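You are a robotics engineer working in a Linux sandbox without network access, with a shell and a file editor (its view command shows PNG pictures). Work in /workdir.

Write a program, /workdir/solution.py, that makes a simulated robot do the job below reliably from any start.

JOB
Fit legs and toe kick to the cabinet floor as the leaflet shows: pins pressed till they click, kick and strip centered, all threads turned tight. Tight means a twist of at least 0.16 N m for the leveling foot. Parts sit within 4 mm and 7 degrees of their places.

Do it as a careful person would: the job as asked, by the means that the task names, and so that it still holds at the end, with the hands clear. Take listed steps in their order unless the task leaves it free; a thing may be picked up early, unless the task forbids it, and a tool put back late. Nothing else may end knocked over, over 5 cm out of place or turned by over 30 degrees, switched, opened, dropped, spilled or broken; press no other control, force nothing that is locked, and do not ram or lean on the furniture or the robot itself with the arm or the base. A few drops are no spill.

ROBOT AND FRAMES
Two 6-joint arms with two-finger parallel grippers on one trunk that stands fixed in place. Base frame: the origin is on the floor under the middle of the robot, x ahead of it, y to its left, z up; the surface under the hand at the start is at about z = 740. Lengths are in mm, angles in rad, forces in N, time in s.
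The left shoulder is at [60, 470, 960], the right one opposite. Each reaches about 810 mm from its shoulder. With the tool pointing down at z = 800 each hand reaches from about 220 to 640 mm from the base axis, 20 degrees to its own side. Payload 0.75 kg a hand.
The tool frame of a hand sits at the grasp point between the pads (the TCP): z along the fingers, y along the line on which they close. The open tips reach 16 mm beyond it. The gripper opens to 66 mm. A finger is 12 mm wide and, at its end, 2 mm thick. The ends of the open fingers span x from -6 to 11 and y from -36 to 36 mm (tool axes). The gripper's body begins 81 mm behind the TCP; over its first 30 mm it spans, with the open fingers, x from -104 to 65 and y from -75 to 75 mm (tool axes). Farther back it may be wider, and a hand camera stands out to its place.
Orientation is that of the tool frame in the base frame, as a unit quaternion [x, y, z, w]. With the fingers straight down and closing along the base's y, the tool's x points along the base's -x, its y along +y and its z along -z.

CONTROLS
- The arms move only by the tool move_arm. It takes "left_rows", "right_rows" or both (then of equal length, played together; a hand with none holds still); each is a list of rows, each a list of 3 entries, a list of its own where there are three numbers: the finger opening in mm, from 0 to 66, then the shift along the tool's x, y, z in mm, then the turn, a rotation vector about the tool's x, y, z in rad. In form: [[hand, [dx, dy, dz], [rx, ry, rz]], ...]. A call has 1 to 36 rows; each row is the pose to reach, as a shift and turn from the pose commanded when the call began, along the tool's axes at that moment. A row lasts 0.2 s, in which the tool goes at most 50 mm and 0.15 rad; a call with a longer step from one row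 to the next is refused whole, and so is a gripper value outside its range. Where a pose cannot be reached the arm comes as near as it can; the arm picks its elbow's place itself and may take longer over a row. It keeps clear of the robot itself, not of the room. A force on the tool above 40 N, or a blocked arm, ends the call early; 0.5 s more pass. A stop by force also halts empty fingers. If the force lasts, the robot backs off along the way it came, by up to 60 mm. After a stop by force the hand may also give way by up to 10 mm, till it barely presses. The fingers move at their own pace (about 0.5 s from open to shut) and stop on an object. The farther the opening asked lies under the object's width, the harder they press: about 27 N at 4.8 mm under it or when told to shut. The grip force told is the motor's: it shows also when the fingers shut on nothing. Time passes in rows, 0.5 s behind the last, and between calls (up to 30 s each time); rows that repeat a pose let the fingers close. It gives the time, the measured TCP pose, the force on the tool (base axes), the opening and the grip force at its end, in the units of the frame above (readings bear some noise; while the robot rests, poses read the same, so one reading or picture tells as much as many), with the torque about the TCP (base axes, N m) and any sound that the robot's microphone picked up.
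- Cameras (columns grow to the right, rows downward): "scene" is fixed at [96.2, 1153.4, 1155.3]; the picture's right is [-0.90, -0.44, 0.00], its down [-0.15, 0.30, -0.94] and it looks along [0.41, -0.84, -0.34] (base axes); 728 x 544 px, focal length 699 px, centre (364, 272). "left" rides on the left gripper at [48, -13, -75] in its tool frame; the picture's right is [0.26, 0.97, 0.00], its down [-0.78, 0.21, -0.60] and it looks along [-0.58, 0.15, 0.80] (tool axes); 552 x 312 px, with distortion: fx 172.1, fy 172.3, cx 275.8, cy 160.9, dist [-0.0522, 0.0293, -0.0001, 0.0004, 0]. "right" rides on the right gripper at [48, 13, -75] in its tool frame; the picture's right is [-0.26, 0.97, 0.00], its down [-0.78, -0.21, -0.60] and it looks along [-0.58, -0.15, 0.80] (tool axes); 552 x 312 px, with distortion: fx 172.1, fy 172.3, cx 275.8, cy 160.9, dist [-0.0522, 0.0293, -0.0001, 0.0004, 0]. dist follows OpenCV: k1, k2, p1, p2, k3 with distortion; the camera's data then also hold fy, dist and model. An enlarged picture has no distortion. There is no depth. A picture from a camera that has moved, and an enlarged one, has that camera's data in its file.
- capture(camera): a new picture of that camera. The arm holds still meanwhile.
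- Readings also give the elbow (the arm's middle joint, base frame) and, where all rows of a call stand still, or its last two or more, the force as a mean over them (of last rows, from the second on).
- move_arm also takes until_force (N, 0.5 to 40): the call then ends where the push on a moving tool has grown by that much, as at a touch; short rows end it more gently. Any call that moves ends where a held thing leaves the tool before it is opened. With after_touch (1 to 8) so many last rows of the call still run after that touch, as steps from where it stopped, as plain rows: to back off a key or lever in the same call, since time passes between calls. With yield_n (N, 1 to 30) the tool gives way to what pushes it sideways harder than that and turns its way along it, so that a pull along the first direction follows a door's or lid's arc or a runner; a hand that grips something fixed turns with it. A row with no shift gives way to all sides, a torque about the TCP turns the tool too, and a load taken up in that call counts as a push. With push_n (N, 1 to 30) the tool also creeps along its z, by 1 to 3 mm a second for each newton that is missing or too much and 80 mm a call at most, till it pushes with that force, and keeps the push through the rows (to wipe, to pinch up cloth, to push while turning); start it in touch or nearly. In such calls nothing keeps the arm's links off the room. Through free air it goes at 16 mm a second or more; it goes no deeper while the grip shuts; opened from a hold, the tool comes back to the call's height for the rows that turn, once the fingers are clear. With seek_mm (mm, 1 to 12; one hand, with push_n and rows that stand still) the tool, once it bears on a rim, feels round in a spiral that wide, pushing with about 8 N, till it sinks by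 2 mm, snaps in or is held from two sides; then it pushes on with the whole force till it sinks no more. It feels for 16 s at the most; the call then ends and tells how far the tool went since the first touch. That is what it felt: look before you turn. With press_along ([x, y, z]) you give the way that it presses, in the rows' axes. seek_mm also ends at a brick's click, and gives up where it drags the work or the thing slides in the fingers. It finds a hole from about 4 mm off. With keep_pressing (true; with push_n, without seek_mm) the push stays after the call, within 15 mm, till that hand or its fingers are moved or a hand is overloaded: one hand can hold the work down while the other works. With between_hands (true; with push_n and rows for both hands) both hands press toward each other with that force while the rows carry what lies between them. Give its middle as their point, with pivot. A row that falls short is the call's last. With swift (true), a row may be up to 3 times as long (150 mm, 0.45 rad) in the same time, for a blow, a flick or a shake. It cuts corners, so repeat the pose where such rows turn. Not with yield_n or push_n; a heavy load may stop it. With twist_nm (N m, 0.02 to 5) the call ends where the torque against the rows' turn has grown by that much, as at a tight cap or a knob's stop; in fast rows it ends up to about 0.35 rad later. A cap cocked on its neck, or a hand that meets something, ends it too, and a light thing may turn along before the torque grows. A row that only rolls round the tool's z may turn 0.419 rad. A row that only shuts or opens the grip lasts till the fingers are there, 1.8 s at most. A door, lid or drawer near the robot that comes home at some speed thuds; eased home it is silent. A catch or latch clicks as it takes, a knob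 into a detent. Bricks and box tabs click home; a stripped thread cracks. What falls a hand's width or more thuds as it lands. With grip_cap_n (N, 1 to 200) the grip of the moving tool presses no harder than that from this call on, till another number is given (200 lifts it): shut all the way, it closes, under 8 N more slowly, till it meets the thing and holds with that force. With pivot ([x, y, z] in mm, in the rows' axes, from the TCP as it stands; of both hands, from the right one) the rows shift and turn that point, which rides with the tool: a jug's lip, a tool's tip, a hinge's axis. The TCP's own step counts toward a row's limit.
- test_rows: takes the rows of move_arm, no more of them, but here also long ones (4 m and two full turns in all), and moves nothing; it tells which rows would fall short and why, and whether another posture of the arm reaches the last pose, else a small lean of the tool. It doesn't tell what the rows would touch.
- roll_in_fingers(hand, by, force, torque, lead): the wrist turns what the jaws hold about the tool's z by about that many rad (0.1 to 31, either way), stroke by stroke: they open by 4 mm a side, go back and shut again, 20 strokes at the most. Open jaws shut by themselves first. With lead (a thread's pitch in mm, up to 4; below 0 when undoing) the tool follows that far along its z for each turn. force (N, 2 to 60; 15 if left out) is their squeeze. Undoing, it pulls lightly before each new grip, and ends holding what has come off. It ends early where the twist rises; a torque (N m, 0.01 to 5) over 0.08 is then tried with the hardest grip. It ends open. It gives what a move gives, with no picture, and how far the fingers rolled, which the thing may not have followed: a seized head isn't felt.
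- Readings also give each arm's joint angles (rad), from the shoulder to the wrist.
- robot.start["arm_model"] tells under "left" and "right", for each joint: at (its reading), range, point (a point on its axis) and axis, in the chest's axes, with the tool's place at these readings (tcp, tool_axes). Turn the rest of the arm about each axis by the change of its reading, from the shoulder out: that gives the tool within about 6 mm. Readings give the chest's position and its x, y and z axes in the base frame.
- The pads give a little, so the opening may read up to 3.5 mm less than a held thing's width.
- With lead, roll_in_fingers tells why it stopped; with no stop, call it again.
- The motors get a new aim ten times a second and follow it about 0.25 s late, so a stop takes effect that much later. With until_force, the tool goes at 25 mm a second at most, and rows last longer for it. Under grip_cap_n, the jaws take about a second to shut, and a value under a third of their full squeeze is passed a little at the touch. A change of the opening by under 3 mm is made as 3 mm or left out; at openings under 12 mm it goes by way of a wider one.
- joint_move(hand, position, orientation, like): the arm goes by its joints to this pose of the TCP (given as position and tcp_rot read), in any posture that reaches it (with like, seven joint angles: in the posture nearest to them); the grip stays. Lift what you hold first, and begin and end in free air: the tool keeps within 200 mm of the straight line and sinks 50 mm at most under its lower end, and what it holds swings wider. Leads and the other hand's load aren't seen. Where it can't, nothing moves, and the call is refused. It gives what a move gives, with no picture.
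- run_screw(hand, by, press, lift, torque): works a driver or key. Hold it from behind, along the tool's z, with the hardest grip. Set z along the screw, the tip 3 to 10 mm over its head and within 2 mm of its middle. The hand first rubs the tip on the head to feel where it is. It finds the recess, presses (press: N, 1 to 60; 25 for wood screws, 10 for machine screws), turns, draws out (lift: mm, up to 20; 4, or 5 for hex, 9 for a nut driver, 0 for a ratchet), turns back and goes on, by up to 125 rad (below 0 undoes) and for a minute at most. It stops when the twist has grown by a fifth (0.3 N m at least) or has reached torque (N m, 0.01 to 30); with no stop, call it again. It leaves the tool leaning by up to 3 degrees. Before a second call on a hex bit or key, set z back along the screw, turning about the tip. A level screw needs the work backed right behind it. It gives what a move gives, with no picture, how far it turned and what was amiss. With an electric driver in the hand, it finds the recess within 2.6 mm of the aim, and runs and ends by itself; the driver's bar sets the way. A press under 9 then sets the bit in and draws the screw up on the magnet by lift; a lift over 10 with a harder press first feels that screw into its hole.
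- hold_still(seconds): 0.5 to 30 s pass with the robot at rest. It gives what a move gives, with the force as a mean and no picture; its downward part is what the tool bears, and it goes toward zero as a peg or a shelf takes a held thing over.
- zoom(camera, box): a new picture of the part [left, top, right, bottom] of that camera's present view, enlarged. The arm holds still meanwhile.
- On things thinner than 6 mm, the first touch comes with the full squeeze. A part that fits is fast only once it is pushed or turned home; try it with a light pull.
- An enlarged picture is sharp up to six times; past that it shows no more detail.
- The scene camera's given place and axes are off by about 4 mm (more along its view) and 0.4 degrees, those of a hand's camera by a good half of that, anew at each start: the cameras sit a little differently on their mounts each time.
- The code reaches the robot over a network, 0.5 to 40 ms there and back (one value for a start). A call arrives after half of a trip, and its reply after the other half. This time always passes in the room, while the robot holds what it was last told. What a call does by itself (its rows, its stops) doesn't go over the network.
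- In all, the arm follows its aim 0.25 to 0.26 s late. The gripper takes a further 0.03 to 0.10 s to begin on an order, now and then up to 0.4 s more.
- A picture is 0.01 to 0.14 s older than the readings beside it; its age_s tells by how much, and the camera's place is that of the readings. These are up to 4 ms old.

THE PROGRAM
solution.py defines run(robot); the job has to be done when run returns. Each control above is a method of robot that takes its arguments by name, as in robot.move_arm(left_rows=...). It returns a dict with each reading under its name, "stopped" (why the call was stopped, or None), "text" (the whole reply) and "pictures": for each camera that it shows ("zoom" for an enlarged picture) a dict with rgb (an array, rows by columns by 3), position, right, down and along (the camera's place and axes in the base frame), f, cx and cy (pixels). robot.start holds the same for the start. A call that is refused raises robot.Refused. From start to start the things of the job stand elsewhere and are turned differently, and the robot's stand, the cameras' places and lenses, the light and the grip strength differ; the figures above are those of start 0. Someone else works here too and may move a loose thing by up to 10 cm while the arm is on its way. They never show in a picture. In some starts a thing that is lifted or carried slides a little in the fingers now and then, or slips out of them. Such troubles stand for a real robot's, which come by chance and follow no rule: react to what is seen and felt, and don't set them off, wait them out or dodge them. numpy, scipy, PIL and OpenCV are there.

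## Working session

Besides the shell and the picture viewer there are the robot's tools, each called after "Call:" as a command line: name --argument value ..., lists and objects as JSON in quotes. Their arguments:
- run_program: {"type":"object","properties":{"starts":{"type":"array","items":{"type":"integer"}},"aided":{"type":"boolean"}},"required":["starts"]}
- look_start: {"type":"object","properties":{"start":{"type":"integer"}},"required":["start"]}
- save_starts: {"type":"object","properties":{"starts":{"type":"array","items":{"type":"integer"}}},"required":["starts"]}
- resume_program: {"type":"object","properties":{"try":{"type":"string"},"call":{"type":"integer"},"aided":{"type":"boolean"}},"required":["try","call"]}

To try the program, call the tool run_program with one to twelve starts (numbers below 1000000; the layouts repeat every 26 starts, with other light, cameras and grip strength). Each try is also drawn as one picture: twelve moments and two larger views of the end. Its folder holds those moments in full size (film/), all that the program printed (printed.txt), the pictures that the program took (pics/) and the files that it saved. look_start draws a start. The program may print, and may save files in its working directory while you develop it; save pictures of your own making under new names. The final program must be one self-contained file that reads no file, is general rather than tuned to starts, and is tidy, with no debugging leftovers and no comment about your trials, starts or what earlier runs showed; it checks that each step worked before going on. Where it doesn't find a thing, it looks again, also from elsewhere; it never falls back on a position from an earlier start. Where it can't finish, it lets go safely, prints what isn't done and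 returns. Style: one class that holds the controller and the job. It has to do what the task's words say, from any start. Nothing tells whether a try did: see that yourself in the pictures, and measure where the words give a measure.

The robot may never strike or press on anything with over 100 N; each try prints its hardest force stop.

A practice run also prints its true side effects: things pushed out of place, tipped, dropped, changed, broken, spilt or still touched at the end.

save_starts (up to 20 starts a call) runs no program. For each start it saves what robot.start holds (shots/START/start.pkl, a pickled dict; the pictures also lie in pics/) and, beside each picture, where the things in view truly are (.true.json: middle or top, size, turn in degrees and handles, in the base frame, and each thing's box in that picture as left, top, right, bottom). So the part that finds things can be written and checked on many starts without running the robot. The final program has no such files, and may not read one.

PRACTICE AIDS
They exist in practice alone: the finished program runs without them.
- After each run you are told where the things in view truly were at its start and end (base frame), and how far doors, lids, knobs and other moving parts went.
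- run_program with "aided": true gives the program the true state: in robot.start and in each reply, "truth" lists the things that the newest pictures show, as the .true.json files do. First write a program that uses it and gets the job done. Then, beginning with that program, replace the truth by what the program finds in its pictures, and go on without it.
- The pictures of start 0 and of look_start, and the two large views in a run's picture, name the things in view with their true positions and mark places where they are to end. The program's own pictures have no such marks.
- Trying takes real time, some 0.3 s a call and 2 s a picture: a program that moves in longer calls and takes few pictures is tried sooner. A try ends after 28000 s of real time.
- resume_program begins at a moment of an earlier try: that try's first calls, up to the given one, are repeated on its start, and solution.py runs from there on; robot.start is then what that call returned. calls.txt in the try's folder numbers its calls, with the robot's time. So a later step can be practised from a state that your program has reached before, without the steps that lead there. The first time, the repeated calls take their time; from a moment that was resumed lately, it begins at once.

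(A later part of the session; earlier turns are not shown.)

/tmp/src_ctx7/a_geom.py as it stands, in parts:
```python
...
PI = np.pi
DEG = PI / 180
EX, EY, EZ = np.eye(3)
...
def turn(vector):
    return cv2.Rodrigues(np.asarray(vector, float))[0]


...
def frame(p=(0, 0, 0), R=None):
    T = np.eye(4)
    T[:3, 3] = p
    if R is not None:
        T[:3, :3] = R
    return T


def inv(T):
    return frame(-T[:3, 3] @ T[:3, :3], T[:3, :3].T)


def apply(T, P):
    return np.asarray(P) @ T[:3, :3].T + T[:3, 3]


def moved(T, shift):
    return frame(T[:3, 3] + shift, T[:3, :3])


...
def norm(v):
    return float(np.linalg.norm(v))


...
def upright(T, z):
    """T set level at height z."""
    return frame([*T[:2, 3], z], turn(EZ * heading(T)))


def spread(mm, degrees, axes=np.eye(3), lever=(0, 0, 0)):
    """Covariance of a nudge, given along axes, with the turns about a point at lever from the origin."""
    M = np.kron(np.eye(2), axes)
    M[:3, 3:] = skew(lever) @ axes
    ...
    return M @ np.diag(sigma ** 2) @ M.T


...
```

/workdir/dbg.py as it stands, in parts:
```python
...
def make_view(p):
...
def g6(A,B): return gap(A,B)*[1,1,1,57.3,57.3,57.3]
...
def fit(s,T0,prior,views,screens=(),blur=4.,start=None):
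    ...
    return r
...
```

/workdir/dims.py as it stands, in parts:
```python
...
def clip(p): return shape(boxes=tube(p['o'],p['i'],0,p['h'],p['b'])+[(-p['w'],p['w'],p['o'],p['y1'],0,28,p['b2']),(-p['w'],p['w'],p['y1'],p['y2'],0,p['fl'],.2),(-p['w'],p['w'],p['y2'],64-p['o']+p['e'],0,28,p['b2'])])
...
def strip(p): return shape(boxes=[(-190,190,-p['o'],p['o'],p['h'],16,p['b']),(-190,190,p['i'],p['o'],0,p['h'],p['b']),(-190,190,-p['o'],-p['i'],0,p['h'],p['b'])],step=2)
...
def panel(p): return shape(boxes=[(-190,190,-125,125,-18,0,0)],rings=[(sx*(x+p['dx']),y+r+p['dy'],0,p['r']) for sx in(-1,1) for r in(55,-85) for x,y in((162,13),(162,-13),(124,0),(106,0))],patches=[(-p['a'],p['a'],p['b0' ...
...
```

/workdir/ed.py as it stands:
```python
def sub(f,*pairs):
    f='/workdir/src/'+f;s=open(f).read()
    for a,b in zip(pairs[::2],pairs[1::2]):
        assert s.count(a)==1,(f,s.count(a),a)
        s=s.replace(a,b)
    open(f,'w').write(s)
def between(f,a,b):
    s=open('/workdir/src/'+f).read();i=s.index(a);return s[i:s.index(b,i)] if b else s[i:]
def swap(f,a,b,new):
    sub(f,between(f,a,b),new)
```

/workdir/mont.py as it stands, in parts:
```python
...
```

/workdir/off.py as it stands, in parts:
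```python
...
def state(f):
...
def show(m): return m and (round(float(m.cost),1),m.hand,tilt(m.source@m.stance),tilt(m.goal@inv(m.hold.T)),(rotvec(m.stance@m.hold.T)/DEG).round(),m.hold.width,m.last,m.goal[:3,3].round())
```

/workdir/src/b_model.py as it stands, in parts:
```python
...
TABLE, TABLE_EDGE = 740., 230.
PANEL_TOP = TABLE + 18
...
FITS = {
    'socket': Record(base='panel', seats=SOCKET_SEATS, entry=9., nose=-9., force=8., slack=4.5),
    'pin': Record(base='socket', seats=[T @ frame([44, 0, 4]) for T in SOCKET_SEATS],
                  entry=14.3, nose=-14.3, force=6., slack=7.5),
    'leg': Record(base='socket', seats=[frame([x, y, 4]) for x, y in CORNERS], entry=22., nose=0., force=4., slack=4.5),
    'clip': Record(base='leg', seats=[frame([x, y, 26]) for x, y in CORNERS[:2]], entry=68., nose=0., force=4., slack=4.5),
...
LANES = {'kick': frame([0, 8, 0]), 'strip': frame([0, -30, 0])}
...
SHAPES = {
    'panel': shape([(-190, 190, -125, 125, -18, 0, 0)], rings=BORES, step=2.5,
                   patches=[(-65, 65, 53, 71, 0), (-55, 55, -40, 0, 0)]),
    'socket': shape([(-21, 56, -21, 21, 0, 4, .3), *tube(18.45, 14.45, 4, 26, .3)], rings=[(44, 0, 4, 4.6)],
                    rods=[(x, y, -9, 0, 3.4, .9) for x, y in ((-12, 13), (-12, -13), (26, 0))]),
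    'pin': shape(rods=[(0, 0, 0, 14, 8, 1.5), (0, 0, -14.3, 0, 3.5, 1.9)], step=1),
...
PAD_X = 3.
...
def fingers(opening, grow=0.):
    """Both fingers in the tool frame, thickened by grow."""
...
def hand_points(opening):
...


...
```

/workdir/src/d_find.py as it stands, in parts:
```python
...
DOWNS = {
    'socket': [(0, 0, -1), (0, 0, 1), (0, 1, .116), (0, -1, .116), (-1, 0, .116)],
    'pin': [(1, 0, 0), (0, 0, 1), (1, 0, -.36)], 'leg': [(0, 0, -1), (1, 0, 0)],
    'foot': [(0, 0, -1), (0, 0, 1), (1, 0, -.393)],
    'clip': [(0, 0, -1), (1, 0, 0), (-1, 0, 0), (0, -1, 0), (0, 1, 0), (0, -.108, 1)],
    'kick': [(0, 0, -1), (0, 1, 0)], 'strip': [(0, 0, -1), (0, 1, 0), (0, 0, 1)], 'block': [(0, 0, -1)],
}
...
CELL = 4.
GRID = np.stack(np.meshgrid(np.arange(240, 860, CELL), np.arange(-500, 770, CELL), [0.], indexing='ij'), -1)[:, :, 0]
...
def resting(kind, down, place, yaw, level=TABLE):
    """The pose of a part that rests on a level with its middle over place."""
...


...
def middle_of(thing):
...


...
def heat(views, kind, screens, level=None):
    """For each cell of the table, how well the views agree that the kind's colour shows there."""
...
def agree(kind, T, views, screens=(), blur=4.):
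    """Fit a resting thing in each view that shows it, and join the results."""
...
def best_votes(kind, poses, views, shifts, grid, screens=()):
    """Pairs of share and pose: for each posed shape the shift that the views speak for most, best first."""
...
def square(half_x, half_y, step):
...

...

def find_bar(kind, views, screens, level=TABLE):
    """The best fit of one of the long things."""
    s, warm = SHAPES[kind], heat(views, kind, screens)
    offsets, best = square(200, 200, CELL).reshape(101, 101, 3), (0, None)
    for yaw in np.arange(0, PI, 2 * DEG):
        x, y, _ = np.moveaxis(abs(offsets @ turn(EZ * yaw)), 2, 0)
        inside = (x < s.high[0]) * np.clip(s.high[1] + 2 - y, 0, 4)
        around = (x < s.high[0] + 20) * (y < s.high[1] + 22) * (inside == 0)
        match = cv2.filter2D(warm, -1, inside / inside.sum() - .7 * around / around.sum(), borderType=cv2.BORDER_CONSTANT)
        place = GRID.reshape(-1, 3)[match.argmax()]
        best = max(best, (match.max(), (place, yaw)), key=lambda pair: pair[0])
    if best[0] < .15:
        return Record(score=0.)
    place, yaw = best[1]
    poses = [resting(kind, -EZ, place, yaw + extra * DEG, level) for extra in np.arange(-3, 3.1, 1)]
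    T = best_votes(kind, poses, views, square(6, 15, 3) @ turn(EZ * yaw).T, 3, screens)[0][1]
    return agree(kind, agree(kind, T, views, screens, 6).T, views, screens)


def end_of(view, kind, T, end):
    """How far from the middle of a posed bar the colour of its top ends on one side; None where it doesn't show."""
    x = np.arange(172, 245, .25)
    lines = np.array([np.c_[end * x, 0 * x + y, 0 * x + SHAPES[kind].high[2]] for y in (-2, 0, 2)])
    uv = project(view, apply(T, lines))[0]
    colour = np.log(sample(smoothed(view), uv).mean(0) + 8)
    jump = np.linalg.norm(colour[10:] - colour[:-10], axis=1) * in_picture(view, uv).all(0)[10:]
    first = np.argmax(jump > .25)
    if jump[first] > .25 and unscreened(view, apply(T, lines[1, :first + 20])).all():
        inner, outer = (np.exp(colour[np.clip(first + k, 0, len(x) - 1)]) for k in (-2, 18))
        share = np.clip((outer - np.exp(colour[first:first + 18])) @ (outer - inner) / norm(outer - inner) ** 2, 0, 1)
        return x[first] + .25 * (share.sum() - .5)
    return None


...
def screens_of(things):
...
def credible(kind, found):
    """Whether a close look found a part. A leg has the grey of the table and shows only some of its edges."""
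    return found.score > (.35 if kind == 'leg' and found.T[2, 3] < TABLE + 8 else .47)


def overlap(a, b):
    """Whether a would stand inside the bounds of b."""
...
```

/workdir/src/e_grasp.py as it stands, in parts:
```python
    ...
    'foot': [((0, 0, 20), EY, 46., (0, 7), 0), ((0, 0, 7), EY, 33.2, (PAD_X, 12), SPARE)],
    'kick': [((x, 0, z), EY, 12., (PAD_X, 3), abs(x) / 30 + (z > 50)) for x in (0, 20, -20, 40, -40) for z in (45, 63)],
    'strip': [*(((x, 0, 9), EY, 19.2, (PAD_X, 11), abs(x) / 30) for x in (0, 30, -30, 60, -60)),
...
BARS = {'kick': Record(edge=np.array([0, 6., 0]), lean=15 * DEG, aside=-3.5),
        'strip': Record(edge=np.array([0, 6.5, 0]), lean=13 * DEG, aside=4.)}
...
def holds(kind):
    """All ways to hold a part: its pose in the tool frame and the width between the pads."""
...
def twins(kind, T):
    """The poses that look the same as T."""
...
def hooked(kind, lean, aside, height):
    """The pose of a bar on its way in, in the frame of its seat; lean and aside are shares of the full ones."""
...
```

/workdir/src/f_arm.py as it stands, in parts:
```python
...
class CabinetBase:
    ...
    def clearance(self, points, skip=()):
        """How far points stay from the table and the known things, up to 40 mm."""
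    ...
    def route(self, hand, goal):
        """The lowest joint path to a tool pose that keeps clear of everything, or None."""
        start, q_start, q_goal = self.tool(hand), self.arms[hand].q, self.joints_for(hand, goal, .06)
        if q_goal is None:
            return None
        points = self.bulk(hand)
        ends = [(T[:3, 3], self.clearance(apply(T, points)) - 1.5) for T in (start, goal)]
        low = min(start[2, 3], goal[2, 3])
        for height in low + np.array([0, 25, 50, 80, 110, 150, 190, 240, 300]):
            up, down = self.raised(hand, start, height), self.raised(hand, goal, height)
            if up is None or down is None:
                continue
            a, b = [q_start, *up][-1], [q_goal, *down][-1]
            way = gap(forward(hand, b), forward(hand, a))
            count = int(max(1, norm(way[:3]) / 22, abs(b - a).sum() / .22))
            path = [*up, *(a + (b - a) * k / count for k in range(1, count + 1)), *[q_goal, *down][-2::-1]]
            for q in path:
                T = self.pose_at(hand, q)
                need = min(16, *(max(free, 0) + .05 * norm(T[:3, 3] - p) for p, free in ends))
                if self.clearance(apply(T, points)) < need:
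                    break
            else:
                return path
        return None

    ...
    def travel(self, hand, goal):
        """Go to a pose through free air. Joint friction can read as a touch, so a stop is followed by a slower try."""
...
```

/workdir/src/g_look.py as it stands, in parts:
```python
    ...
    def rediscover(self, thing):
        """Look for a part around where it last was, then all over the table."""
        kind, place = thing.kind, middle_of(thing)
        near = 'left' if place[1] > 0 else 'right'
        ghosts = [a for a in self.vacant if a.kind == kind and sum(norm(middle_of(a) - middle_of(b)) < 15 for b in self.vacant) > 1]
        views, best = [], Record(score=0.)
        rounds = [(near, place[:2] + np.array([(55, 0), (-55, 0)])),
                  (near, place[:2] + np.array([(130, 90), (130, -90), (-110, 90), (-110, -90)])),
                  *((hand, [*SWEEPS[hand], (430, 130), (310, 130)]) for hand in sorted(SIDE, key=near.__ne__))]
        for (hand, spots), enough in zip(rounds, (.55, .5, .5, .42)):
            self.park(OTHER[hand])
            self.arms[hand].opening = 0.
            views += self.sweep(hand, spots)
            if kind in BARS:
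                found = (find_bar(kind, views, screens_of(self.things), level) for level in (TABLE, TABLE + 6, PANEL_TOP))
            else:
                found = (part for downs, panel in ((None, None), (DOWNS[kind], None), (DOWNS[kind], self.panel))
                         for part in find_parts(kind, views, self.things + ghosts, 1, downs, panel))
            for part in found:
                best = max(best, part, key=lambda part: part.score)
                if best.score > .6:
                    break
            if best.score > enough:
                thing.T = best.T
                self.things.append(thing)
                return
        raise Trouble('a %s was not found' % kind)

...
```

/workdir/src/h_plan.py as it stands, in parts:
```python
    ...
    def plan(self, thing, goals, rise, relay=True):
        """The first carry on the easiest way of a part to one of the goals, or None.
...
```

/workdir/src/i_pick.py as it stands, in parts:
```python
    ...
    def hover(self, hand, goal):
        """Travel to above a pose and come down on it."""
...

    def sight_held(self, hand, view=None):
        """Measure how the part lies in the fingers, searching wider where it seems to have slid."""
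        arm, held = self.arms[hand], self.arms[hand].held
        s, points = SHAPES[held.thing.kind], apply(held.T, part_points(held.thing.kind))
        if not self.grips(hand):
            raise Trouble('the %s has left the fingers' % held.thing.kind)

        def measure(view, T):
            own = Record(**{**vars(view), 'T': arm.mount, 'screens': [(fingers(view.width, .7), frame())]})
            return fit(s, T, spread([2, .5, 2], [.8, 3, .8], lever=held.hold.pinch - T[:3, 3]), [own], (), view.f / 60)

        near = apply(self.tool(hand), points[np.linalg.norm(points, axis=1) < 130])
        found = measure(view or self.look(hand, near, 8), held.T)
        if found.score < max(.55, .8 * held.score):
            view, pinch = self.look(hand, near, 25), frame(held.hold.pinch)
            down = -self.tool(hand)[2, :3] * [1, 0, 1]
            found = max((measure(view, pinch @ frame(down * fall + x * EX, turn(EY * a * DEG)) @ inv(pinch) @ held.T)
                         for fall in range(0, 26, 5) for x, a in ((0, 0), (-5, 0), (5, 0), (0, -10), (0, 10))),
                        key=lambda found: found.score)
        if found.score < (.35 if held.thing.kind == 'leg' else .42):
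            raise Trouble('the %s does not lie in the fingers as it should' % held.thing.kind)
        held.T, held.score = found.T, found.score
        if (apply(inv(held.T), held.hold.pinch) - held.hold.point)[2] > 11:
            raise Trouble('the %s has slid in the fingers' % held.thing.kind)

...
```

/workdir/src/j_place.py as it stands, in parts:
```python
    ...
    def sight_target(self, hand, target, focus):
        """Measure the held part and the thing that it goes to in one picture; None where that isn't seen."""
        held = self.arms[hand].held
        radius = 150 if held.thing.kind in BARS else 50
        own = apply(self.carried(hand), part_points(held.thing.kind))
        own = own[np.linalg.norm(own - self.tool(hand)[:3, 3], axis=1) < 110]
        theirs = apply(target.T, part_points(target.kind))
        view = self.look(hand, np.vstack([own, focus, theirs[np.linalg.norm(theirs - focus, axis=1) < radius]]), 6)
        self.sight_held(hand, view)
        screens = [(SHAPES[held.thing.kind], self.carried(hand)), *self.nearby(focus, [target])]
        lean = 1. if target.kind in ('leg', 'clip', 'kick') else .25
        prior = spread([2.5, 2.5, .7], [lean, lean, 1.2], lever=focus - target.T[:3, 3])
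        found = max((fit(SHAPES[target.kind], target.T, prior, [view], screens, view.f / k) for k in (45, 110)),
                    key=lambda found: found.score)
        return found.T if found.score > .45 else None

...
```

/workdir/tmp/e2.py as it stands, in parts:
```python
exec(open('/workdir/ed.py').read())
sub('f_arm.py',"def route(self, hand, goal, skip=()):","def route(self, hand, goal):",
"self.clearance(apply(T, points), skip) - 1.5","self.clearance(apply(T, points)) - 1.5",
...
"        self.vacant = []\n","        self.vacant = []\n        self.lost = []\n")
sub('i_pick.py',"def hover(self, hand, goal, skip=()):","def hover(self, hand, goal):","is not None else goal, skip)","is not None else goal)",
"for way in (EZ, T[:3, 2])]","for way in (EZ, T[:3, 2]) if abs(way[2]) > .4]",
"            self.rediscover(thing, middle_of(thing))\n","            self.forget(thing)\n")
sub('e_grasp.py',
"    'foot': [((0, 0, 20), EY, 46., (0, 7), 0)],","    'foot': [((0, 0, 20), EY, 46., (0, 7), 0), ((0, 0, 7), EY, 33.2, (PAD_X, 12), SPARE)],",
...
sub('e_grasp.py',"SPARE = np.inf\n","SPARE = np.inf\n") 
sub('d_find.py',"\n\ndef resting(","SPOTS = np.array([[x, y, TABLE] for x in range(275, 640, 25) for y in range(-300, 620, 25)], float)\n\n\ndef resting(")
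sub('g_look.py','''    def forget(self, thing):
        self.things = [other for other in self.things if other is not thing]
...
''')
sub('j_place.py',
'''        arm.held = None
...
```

```bash
cd /workdir && ls runs/037_start3/ov | tr '\n' ' ' | cut -c1-600; python3 mont.py tmp/m.jpg 3 0.6 runs/037_start10/ov/0061_kick.jpg runs/037_start3/ov/0064_kick.jpg runs/037_start3/ov/0109_kick.jpg runs/037_start3/film/$(ls runs/037_start3/film | tail -1) runs/037_start13/film/$(ls runs/037_start13/film | tail -1) runs/037_start13/ov/0086_leg.jpg; grep -E "PICK leg|rediscover|#9[0-9]\]" runs/037_start13/log.txt | cut -c1-120 | head
```

```text
0006_kick.jpg 0011_kick.jpg 0013_kick.jpg 0023_strip.jpg 0029_strip.jpg 0032_strip.jpg 0042_leg.jpg 0046_leg.jpg 0048_leg.jpg 0058_kick.jpg 0062_kick.jpg 0064_kick.jpg 0075_strip.jpg 0080_strip.jpg 0082_strip.jpg 0092_leg.jpg 0096_leg.jpg 0099_leg.jpg 0109_kick.jpg 0120_strip.jpg 0124_strip.jpg 0139_leg.jpg 0143_leg.jpg 0146_leg.jpg 0156_leg.jpg 0161_leg.jpg 0163_leg.jpg 
[ 138 #35] PICK leg [ 639. -145.  791.] right cost 4.04 last True tilt 35 35 swing [ 0. -0.  0.] w 28.0 to [325. -50. 75
[ 318 #82] PICK leg [325. -51. 809.] right cost 0.0 last True tilt 0 0 swing [0. 0. 0.] w 28.0 to [375.   0. 758.]
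[ 355 #94] STATE sweep0094
[ 355 #94] PICK kick [525. 150. 780.] left cost 0.0 last True tilt 0 0 swing [0. 0. 0.] w 12.0 to [383.  32. 758.]
[ 369 #98]   fit kick 0.93 102 [ 0.3 -0.5  0.5 -0.1 -0.  -0.3] sd [10 38 13  6  7  1]
[ 466 #129] PICK leg [ 346. -212.  791.] right cost 0.0 last True tilt 0 0 swing [0. 0. 0.] w 28.0 to [ 275. -225.  740.
[ 643 #181] PICK leg [ 275. -227.  791.] right cost 0.0 last True tilt 0 0 swing [0. 0. 0.] w 28.0 to [325.   0. 758.]
```

View /workdir/tmp/m.jpg

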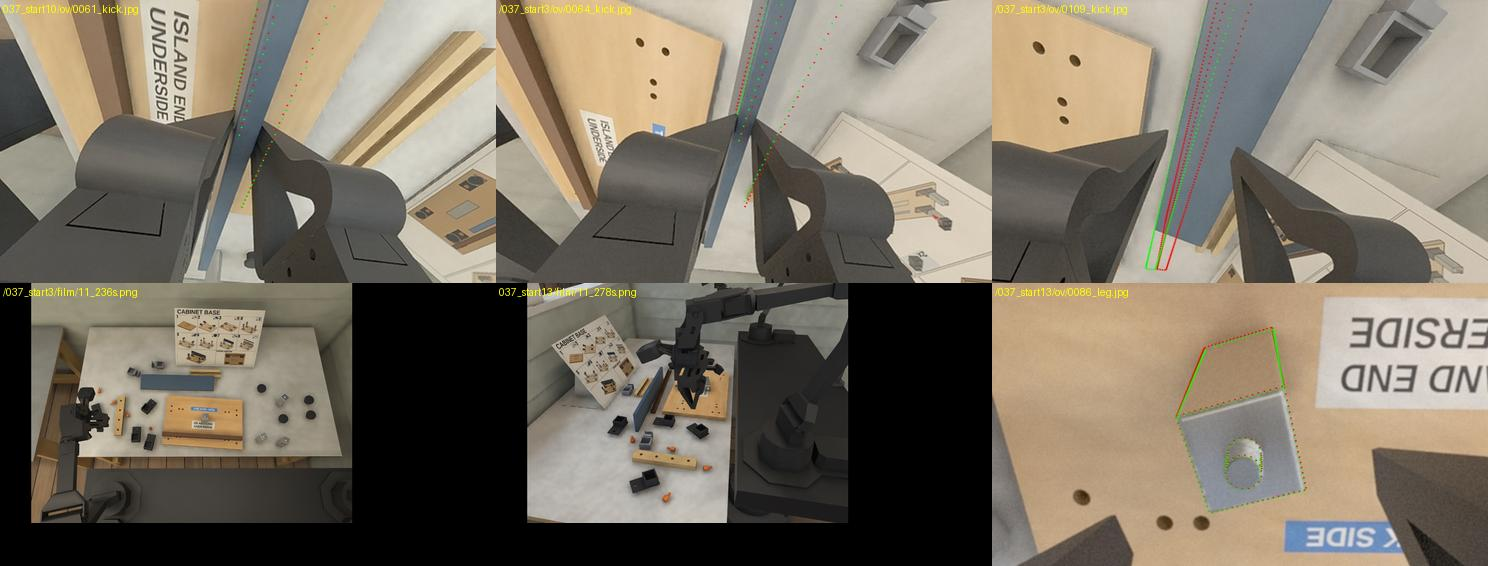

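```bash
cd /workdir && ls runs/037_start3/pics | tr '\n' ' ' | cut -c1-400; cat > t18.py <<'E'
exec(open('/workdir/off.py').read())
import json
def load(run,name):
    d=json.load(open(f'/workdir/runs/{run}/pics/{name}.json'));d['rgb']=cv2.imread(f'/workdir/runs/{run}/pics/{name}.png')[...,::-1];return make_view(d)
if __name__=='__main__':
  for run,st,name,x in (('037_start3','032_start3',sys.argv[1],0),('037_start10','032_start10',sys.argv[2],0)):
    j=state(st+'/survey');a=j.arms['left'];v=load(run,name);v.T=a.mount;v.screens=[(fingers(12,.7),frame())]
    hold=min([h for h in holds('kick') if h.point==(0,0,45)],key=lambda h:norm(h.T[:3,2]+EZ));pinch=frame(hold.pinch);res=[]
    for fall in range(0,50,4):
        for ang in (-10,-5,0,5,10):
            T=pinch@frame(EZ*fall,turn(EY*ang*DEG))@inv(pinch)@hold.T
            f=fit(SHAPES['kick'],T,spread([2,.5,2],[.8,3,.8],lever=hold.pinch-T[:3,3]),[v],(),v.f/60);res.append((round(f.score,2),fall,ang,apply(inv(f.T),hold.pinch).round(1),g6(f.T,hold.T)[3:]))
    res.sort(key=lambda r:-r[0]);print(run,*res[:4],sep='\n')
E
ls runs/037_start10/pics | tr '\n' ' ' | cut -c1-300; awk '/#6[6-9]\]|#7[0-2]\]/' runs/037_start3/log.txt | cut -c1-150;  sed -n '/^6[5-9] \|^7[0-2] /p' runs/037_start3/replies.txt | cut -c1-120
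```

```text
000_left.json 000_left.png 000_right.json 000_right.png 000_scene.json 000_scene.png 007_zoom.json 007_zoom.png 013_zoom.json 013_zoom.png 016_zoom.json 016_zoom.png 028_zoom.json 028_zoom.png 035_zoom.json 035_zoom.png 039_zoom.json 039_zoom.png 051_zoom.json 051_zoom.png 056_zoom.json 056_zoom.png 059_zoom.json 059_zoom.png 071_zoom.json 071_zoom.png 076_zoom.json 076_zoom.png 078_zoom.json 078_
000_left.json 000_left.png 000_right.json 000_right.png 000_scene.json 000_scene.png 007_zoom.json 007_zoom.png 013_zoom.json 013_zoom.png 017_zoom.json 017_zoom.png 029_zoom.json 029_zoom.png 034_zoom.json 034_zoom.png 038_zoom.json 038_zoom.png 051_zoom.json 051_zoom.png 056_zoom.json 056_zoom.png
[ 293 #66] RECOVER [('left', 11.5, True), ('right', 42.3, False)]
[ 293 #66] ASIDE kick
[ 319 #72] PICK strip [334. 111. 766.] left cost 0.12 last True tilt 0 0 swing [0. 0. 0.] w 19.2 to [334. 111. 758.]
67 move_arm {} 100.5 None 
68 move_arm {} 101.7 None 
69 move_arm {} 103.5 None 
70 move_arm {} 104.8 None 
71 move_arm {} 106.5 None 
72 move_arm {} 107.9 None 
```

```bash
cd /workdir && ls runs/037_start3/pics | grep png | sed -n 13,18p | tr '\n' ' '; ls runs/037_start10/pics | grep png | sed -n 13,18p | tr '\n' ' '; python3 t18.py $(ls runs/037_start3/pics | grep png | sed -n 16p | cut -d. -f1) $(ls runs/037_start10/pics | grep png | sed -n 15p | cut -d. -f1)
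```

```text
071_zoom.png 076_zoom.png 078_zoom.png 079_zoom.png 080_scene.png 091_zoom.png 070_zoom.png 075_zoom.png 076_zoom.png 077_scene.png 088_zoom.png 093_zoom.png 037_start3
(np.float64(0.92), 40, -5, array([ 3.5,  0.5, 84.3]), array([ 3.1, -1.1,  0.1]))
(np.float64(0.92), 40, 0, array([-0. ,  0.5, 84.7]), array([ 3. ,  1.1, -0.2]))
(np.float64(0.92), 44, -5, array([ 3.8,  0.1, 86.2]), array([ 3.3, -0.5,  0.1]))
(np.float64(0.91), 44, 0, array([ 0. ,  0.2, 86.6]), array([ 3.2,  1.7, -0.2]))
037_start10
(np.float64(0.94), 24, 0, array([ 0. , -0.3, 66.8]), array([ 0.6,  1.2, -0. ]))
(np.float64(0.92), 16, -5, array([ 1.4,  0.5, 62.9]), array([ 0.1, -1.5,  0.4]))
(np.float64(0.92), 20, 0, array([ 0. ,  0.1, 65. ]), array([0.3, 0.8, 0. ]))
(np.float64(0.92), 20, 5, array([-1.7,  0.1, 65.2]), array([ 0.2,  2.5, -0.3]))
```

```bash
cd /workdir && ls runs/037_*/*.views | tr '\n' ' '; cat > t19.py <<'E'
exec(open('/workdir/off.py').read())
def views_of(f):
    V=[Record(**d,token=object()) for d in pickle.load(open('/workdir/runs/'+f+'.views','rb'))]
    for v in V: v.rgb=np.asarray(v.rgb,np.uint8)
    return V
CASES=[(f[14:-6],'kick' if 'start3/sweep0117' in f else 'strip') for f in sorted(glob.glob('/workdir/runs/037*/*.views')) if 'sweep0094' not in f]
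if __name__=='__main__':
    rows=[np.hstack([cv2.resize(v.rgb,None,fx=.7,fy=.7) for v in (views_of(f)*2)[:4]]) for f,k in CASES]
    cv2.imwrite('m.jpg',np.vstack(rows)[...,::-1]);print(CASES)
E
python3 t19.py
```

```text
runs/037_start10/sweep0214.views runs/037_start13/sweep0094.views runs/037_start13/sweep0216.views runs/037_start3/sweep0117.views runs/037_start3/sweep0135.views runs/037_start5/sweep0215.views runs/037_start6/sweep0201.views [('037_start10/sweep0214', 'strip'), ('037_start13/sweep0216', 'strip'), ('037_start3/sweep0117', 'kick'), ('037_start3/sweep0135', 'strip'), ('037_start5/sweep0215', 'strip'), ('037_start6/sweep0201', 'strip')]
```

View /workdir/tmp/m.jpg

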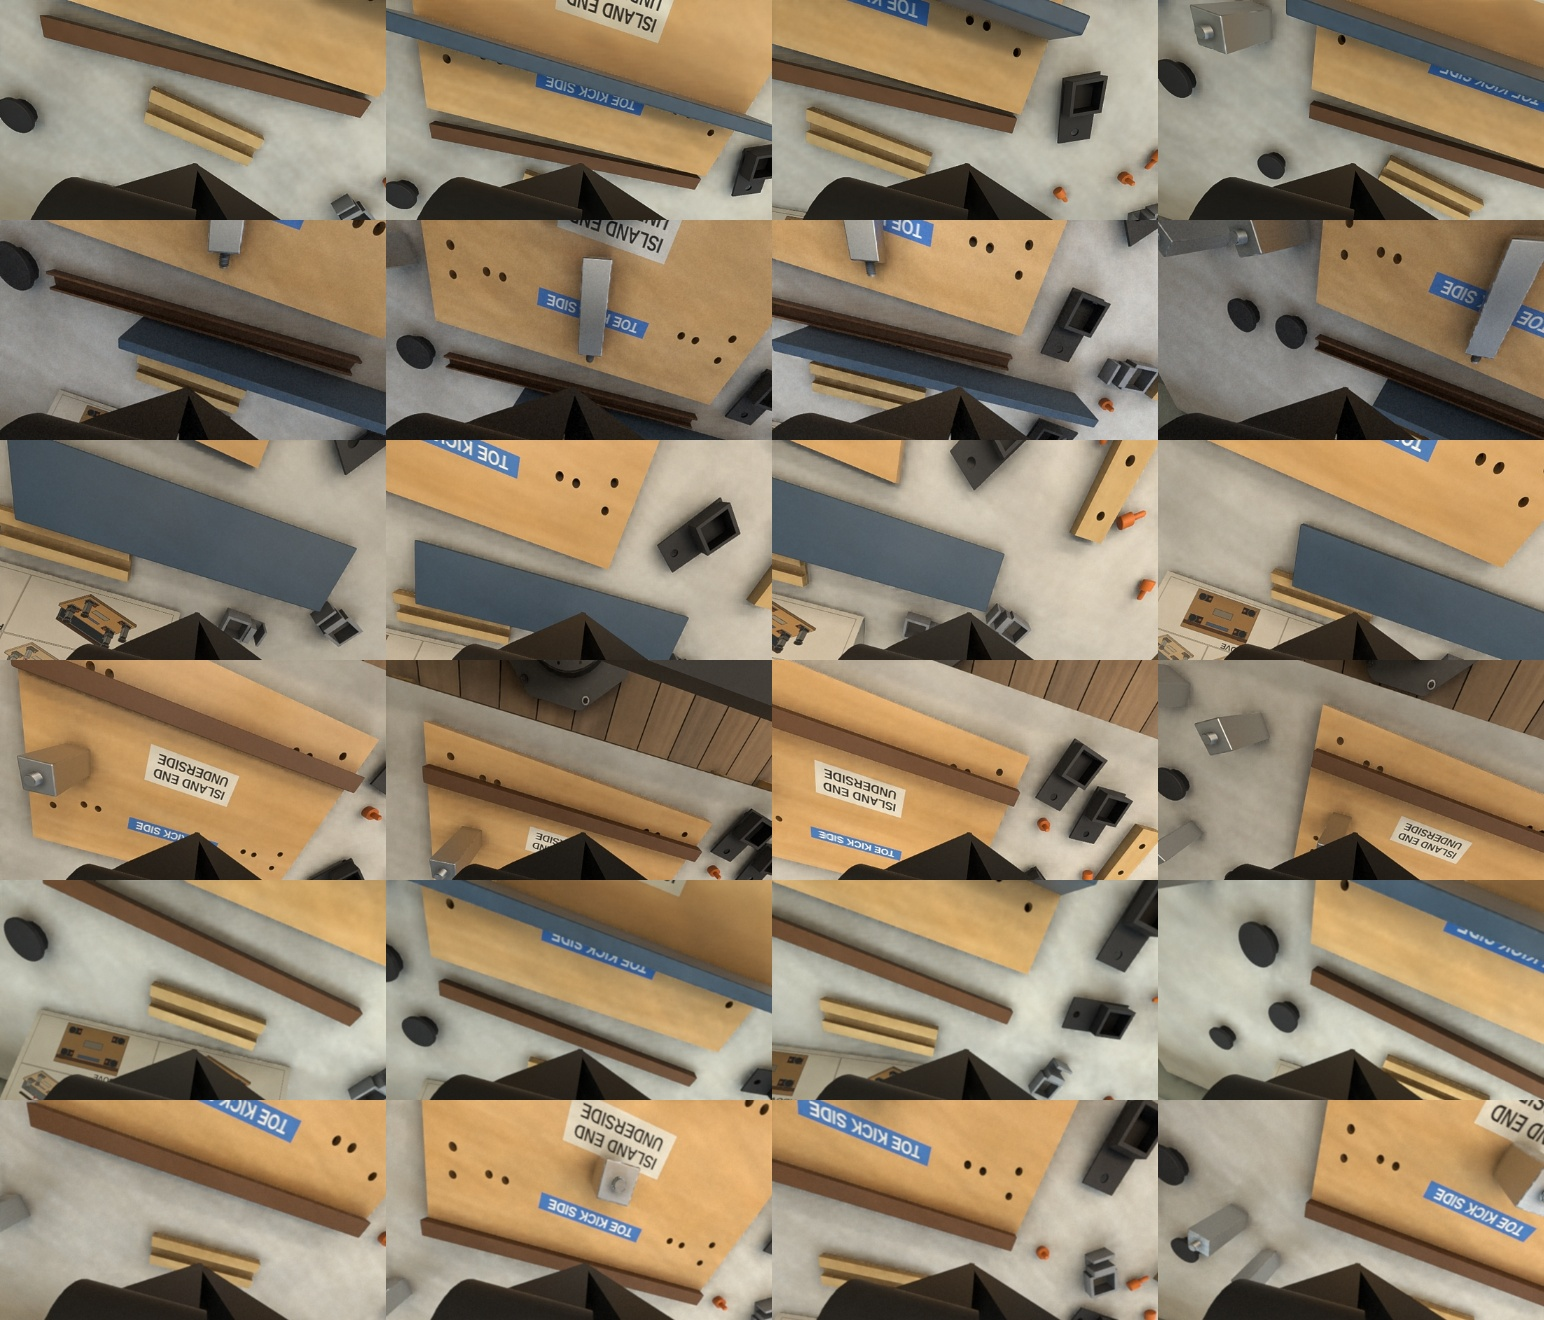

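```bash
cd /workdir && cat > tmp/e3.py <<'E'
exec(open('/workdir/ed.py').read())
swap('d_find.py','def find_bar(','def end_of(','''def bar_guesses(kind, views, screens, level, downs):
    """Likely poses of one of the long things on a level, one for each side that it may lie on."""
    s = SHAPES[kind]
    _, width, height = abs(resting(kind, downs[0], EZ, 0)[:3, :3]) @ (s.high - s.low)
    warm = heat(views, kind, [pair for pair in screens if level < PANEL_TOP or pair[0] is not SHAPES['panel']], level + height)
    offsets, best = square(200, 200, CELL).reshape(101, 101, 3), (0, None)
    for yaw in np.arange(0, PI, 2 * DEG):
        x, y, _ = np.moveaxis(abs(offsets @ turn(EZ * yaw)), 2, 0)
        inside = (x < s.high[0]) * np.clip(width / 2 + 2 - y, 0, 4)
        around = (x < s.high[0] + 20) * (y < width / 2 + 22) * (inside == 0)
        match = cv2.filter2D(warm, -1, inside / inside.sum() - .7 * around / around.sum(), borderType=cv2.BORDER_CONSTANT)
        best = max(best, (match.max(), (GRID.reshape(-1, 3)[match.argmax()], yaw)), key=lambda pair: pair[0])
    for down in downs if best[0] > .15 else ():
        place, yaw = best[1]
        poses = [resting(kind, down, place, yaw + extra * DEG, level) for extra in np.arange(-3, 3.1, 1)]
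        yield best_votes(kind, poses, views, square(6, 15, 3) @ turn(EZ * yaw).T, 3, screens)[0][1]


def find_bar(kind, views, screens, level=TABLE):
    """The best fit of one of the long things that stands upright on a level."""
    for T in bar_guesses(kind, views, screens, level, [-EZ]):
        return agree(kind, agree(kind, T, views, screens, 6).T, views, screens)
    return Record(score=0.)


def find_fallen(kind, views, screens):
    """The best fit of a bar that may lie on any side, and somewhat aslant."""
    s, best = SHAPES[kind], Record(score=0.)
    for level in (TABLE, PANEL_TOP):
        for downs in [DOWNS[kind]] if kind == 'strip' else [[down] for down in DOWNS[kind]]:
            for T in bar_guesses(kind, views, screens, level, downs):
                flat = kind == 'kick' and T[2, 2] < .5
                prior = spread([6, 6, 4], [12 if flat else 1.5, 1.5, 3], upright(T, 0)[:3, :3], T[:3, :3] @ s.middle)
                found = fit(s, T, prior, views, screens, 8)
                found.score *= found.seen / (found.seen + 20)
                best = max(best, found, key=lambda found: found.score)
    return best


''')
sub('d_find.py',"'strip': [(0, 0, -1), (0, 1, 0), (0, 0, 1)]","'strip': [(0, 0, -1), (0, 1, 0), (0, -1, 0), (0, 0, 1)]",
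"    return found.score > (.35 if kind == 'leg' and found.T[2, 3] < TABLE + 8 else .47)","    return found.score > (.36 if kind == 'leg' and found.T[2, 2] > .9 else .47)",
'A leg has the grey of the table and shows','A standing leg mirrors what is around it and shows')
sub('g_look.py',"found = (find_bar(kind, views, screens_of(self.things), level) for level in (TABLE, TABLE + 6, PANEL_TOP))","found = [find_fallen(kind, views, screens_of(self.things))]")
E
python3 tmp/e3.py; cat > t20.py <<'E'
__name__='x';exec(open('/workdir/t19.py').read())
import time
_f=fit;R=[]
def fit(*a,**k):
    r=_f(*a,**k);R.append('%.2f/%d'%(r.score,r.seen));return r
for f,k in CASES:
    j=state(f);V=views_of(f)
    for vs in (V[:2],V):
        R.clear();t0=time.time();b=find_fallen(k,vs,screens_of(j.things))
        print(f[4:],k,round(b.score,2),b.score and (apply(b.T,SHAPES[k].middle).round(),b.T[2,:3].round(2).tolist()),' '.join(R),round(time.time()-t0))
E
python3 t20.py
```

```text
start10/sweep0214 strip 0.89 (array([542., 164., 745.]), [0.0, 0.0, 1.0]) 0.92/577 0.79/579 0.68/887 0.53/820 0.91/577 0.71/588 0.38/642 0.53/820 3
start10/sweep0214 strip 0.86 (array([542., 164., 746.]), [-0.0, -0.01, 1.0]) 0.88/1055 0.76/1060 0.64/1610 0.54/1555 0.88/1054 0.76/1060 0.65/1609 0.54/1555 4
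start13/sweep0216 strip 0.79 (array([510.,  33., 747.]), [0.01, -0.01, 1.0]) 0.82/527 0.80/560 0.73/816 0.80/878 0.77/527 0.76/559 0.61/831 0.80/879 3
start13/sweep0216 strip 0.78 (array([510.,  33., 748.]), [0.01, -0.01, 1.0]) 0.79/977 0.76/1043 0.73/1537 0.77/1646 0.79/979 0.74/1040 0.72/1542 0.77/1648 4
start3/sweep0117 kick 0.82 (array([615., 233., 755.]), [-0.0, -0.98, -0.22]) 0.21/530 0.85/551 0.33/440 0.85/551 2
start3/sweep0117 kick 0.85 (array([616., 233., 754.]), [0.0, -0.98, -0.22]) 0.24/996 0.87/1031 0.13/967 0.87/1031 3
start3/sweep0135 strip 0.82 (array([331., 114., 766.]), [-0.0, -0.03, 1.0]) 0.85/542 0.65/445 0.62/833 0.42/821 2
start3/sweep0135 strip 0.87 (array([331., 114., 766.]), [-0.0, -0.01, 1.0]) 0.88/1007 0.79/1038 0.63/1544 0.43/1407 2
start5/sweep0215 strip 0.91 (array([564.,  93., 748.]), [-0.0, -0.02, 1.0]) 0.94/567 0.83/569 0.74/853 0.65/942 0.94/567 0.83/569 0.72/862 0.64/941 3
start5/sweep0215 strip 0.85 (array([563.,  95., 752.]), [-0.0, -0.05, 1.0]) 0.86/1045 0.79/1049 0.73/1575 0.66/1724 0.86/1045 0.80/1050 0.73/1585 0.66/1725 4
start6/sweep0201 strip 0.81 (array([536., 161., 756.]), [-0.0, -0.0, 1.0]) 0.87/301 0.71/311 0.54/572 0.44/629 0.85/299 0.69/309 0.56/529 0.45/640 3
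start6/sweep0201 strip 0.67 (array([533., 168., 765.]), [-0.01, -0.02, 1.0]) 0.68/776 0.57/591 0.51/1349 0.48/1554 0.68/821 0.57/593 0.50/1151 0.48/1654 4
```

```bash
cd /workdir && cat > tmp/e4.py <<'E'
exec(open('/workdir/ed.py').read())
swap('d_find.py','def find_fallen(','def end_of(','''def find_fallen(kind, views, things):
    """The best fit of a bar that may lie on any side, and somewhat aslant."""
    s, screens, found = SHAPES[kind], screens_of(things), []
    for level in (TABLE, PANEL_TOP):
        for downs in [DOWNS[kind]] if kind == 'strip' else [[down] for down in DOWNS[kind]]:
            for T in bar_guesses(kind, views, screens, level, downs):
                flat = kind == 'kick' and T[2, 2] < .5
                prior = spread([6, 6, 4], [12 if flat else 1.5, 1.5, 3], upright(T, 0)[:3, :3], T[:3, :3] @ s.middle)
                found.append(Record(kind=kind, **vars(fit(s, T, prior, views, screens, 8))))
    found = [bar for bar in found if bar.seen > 100 and not any(overlap(bar, t) for t in things if t.kind == 'panel')]
    return max(found, key=lambda bar: bar.seen * (bar.score - .6) + 100 * bar.score, default=Record(score=0.))


''')
sub('g_look.py',"find_fallen(kind, views, screens_of(self.things))","find_fallen(kind, views, self.things)",
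"if best.score > enough:","if best.score > enough + .1 * (kind in BARS):")
sub('e_grasp.py',"    'kick': [((x, 0, z), EY, 12., (PAD_X, 3), abs(x) / 30 + (z > 50)) for x in (0, 20, -20, 40, -40) for z in (45, 63)],",
"    'kick': [((x, 0, z), EY, 12., (PAD_X, 3), abs(x) / 30 + price)\n             for x in (0, 20, -20, 40, -40) for z, price in ((35, 0), (45, 3), (63, 9))],")
sub('i_pick.py',"for fall in range(0, 26, 5) for x, a in","for fall in range(0, 60 if held.thing.kind == 'kick' else 30, 5)\n                         for x, a in",
'''    def sight_held(self, hand, view=None):
        """Measure how''','''    def measure_held(self, hand, view=None):
        """Measure how''',
'''        if (apply(inv(held.T), held.hold.pinch) - held.hold.point)[2] > 11:
''','''
    def sight_held(self, hand, view=None):
        """Measure how the part lies in the fingers and make sure that it is still held well."""
        held = self.arms[hand].held
        self.measure_held(hand, view)
        if (apply(inv(held.T), held.hold.pinch) - held.hold.point)[2] > 11:
''')
sub('j_place.py','''        held = self.arms[hand].held
        self.hover(hand, moved(goal, EZ * 14) @ inv(held.T))
''','''        held = self.arms[hand].held
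        if held.thing.kind == 'kick':
            self.travel(hand, moved(goal, EZ * 50) @ inv(held.T))
            self.measure_held(hand)
        self.hover(hand, moved(goal, EZ * 14) @ inv(held.T))
''')
sub('f_arm.py',"        low = min(start[2, 3], goal[2, 3])\n","        held = self.arms[hand].held\n        low = (max if held and held.thing.kind == 'kick' else min)(start[2, 3], goal[2, 3])\n")
E
python3 tmp/e4.py; sed -i 's/find_fallen(k,vs,screens_of(j.things))/find_fallen(k,vs,j.things)/; s/,'"' '"'.join(R),/,/' t20.py; python3 t20.py; cat > t21.py <<'E'
exec(open('/workdir/off.py').read())
for st in ['035_start%d'%n for n in range(13,23)]+['032_start%d'%n for n in (0,1,2,3,4,5,6,7,9,10)]:
    j=state(st+'/survey')
    j.things=[t for t in j.things if t.kind not in('socket','pin','leg','clip','foot')]+[Record(kind=k,T=j.panel.T@s,fitted=True) for k in ('socket','pin','leg','clip','foot') for s in FITS[k].seats]
    kick=[t for t in j.things if t.kind=='kick'][0];strip=[t for t in j.things if t.kind=='strip'][0]
    if middle_of(strip)[0]<middle_of(kick)[0]: strip.T=j.panel.T@LANES['strip']
    H=hooked('kick',1,1,24.8);goals=twins('kick',j.panel.T@FITS['kick'].seats[0]@H)
    m=j.plan(kick,goals,35,False)
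    if not m or m.cost>3: m=j.plan(kick,goals,35)
    if not m: print(st,None);continue
    out=[st[4:],middle_of(kick)[:2].round(),show(m)[:5],m.hold.point,m.last]
    if not m.last:
        kick.T=m.goal;m=j.plan(kick,goals,35,False);out+=[kick.T[:3,3].round(),show(m)[:4],m.hold.point]
    seat=j.panel.T@FITS['kick'].seats[0]@inv(goals[0])@m.goal if 0 else j.panel.T@FITS['kick'].seats[0]@(inv(goals[0])@m.goal)
    print(*out,'clear',round(j.clearance(apply(seat@inv(m.hold.T),hand_points(22)),[kick]),1))
E
python3 t21.py
```

```text
start10/sweep0214 strip 0.92 (array([542., 164., 745.]), [0.0, 0.0, 1.0]) 3
start10/sweep0214 strip 0.88 (array([542., 164., 746.]), [-0.0, -0.01, 1.0]) 5
start13/sweep0216 strip 0.8 (array([510.,  33., 748.]), [0.01, 0.01, -1.0]) 3
start13/sweep0216 strip 0.77 (array([509.,  33., 748.]), [0.01, 0.01, -1.0]) 4
start3/sweep0117 kick 0.85 (array([615., 233., 755.]), [-0.0, -0.98, -0.22]) 2
start3/sweep0117 kick 0.87 (array([616., 233., 754.]), [0.0, -0.98, -0.22]) 2
start3/sweep0135 strip 0.85 (array([331., 114., 766.]), [-0.0, -0.03, 1.0]) 1
start3/sweep0135 strip 0.88 (array([331., 114., 766.]), [-0.0, -0.01, 1.0]) 2
start5/sweep0215 strip 0.94 (array([564.,  93., 748.]), [-0.0, -0.02, 1.0]) 2
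start5/sweep0215 strip 0.86 (array([563.,  95., 752.]), [-0.0, -0.05, 1.0]) 4
start6/sweep0201 strip 0.0 0.0 2
start6/sweep0201 strip 0.68 (array([533., 168., 766.]), [-0.01, -0.02, 1.0]) 4
start13 [592.  38.] (7.7, 'left', 27, 29, array([-10.,   0.,  -0.])) (40, 0, 35) True clear 1.1
start14 [686.  64.] (23.7, 'left', 45, 40, array([-22.,  -0.,   0.])) (40, 0, 63) False [600. 175. 740.] (2.9, 'left', 20, 25) (40, 0, 35) clear 5.3
start15 [646. 125.] (9.7, 'left', 24, 25, array([-14.,   0.,  -0.])) (40, 0, 35) True clear 2.4
start16 [634.  56.] (17.2, 'left', 39, 35, array([-18.,   0.,  -0.])) (40, 0, 63) False [450. 425. 740.] (0.6, 'left', 5, 16) (0, 0, 35) clear 40.0
start17 [682. 118.] (16.6, 'left', 34, 33, array([-16.,   0.,   0.])) (40, 0, 45) True clear 2.7
start18 [644.  66.] (17.9, 'left', 38, 35, array([-16.,   0.,   0.])) (40, 0, 63) False [450. 375. 740.] (2.8, 'left', 25, 29) (0, 0, 35) clear -6.1
start19 [657. 118.] (11.7, 'left', 28, 29, array([-14.,   0.,   0.])) (40, 0, 35) True clear 1.1
start20 [690. 201.] (13.0, 'left', 29, 25, array([-16.,   0.,  -0.])) (40, 0, 45) False [450. 475. 740.] (0.5, 'left', 5, 16) (0, 0, 35) clear 40.0
start21 [673. 205.] (7.6, 'left', 22, 25, array([10., -0.,  0.])) (-40, 0, 35) True clear 2.4
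start22 [652. 103.] (12.6, 'left', 37, 35, array([-12.,  -0.,  -0.])) (40, 0, 63) False [600. 425. 740.] (0.9, 'left', 10, 18) (0, 0, 35) clear 40.0
start0 [648. 124.] (7.7, 'left', 27, 29, array([-10.,  -0.,  -0.])) (40, 0, 35) True clear 1.1
start1 [649. 186.] (7.7, 'left', 19, 21, array([-12.,   0.,   0.])) (40, 0, 35) True clear 7.4
start2 [632. 132.] (6.5, 'left', 26, 29, array([-8., -0.,  0.])) (40, 0, 35) True clear 1.1
start3 [656.  90.] (18.0, 'left', 38, 35, array([-16.,  -0.,  -0.])) (40, 0, 63) False [600. 375. 740.] (2.5, 'left', 25, 29) (0, 0, 35) clear 25.6
start4 [626. 227.] (3.1, 'left', 12, 18, array([-6.,  0.,  0.])) (0, 0, 35) True clear 19.3
start5 [639. 110.] (9.1, 'left', 28, 29, array([-12.,  -0.,   0.])) (40, 0, 35) True clear 1.1
start6 [642. 191.] (5.3, 'left', 21, 25, array([6., 0., 0.])) (-40, 0, 35) True clear 2.4
start7 [586. 145.] (2.4, 'left', 20, 25, array([ 0.,  0., -0.])) (20, 0, 35) True clear 18.7
start9 [663. 152.] (14.4, 'left', 27, 20, array([-18.,   0.,   0.])) (40, 0, 45) False [450. 425. 740.] (0.6, 'left', 5, 16) (0, 0, 35) clear 40.0
start10 [612. 176.] (3.9, 'left', 17, 21, array([8., 0., 0.])) (0, 0, 35) True clear 39.4
```

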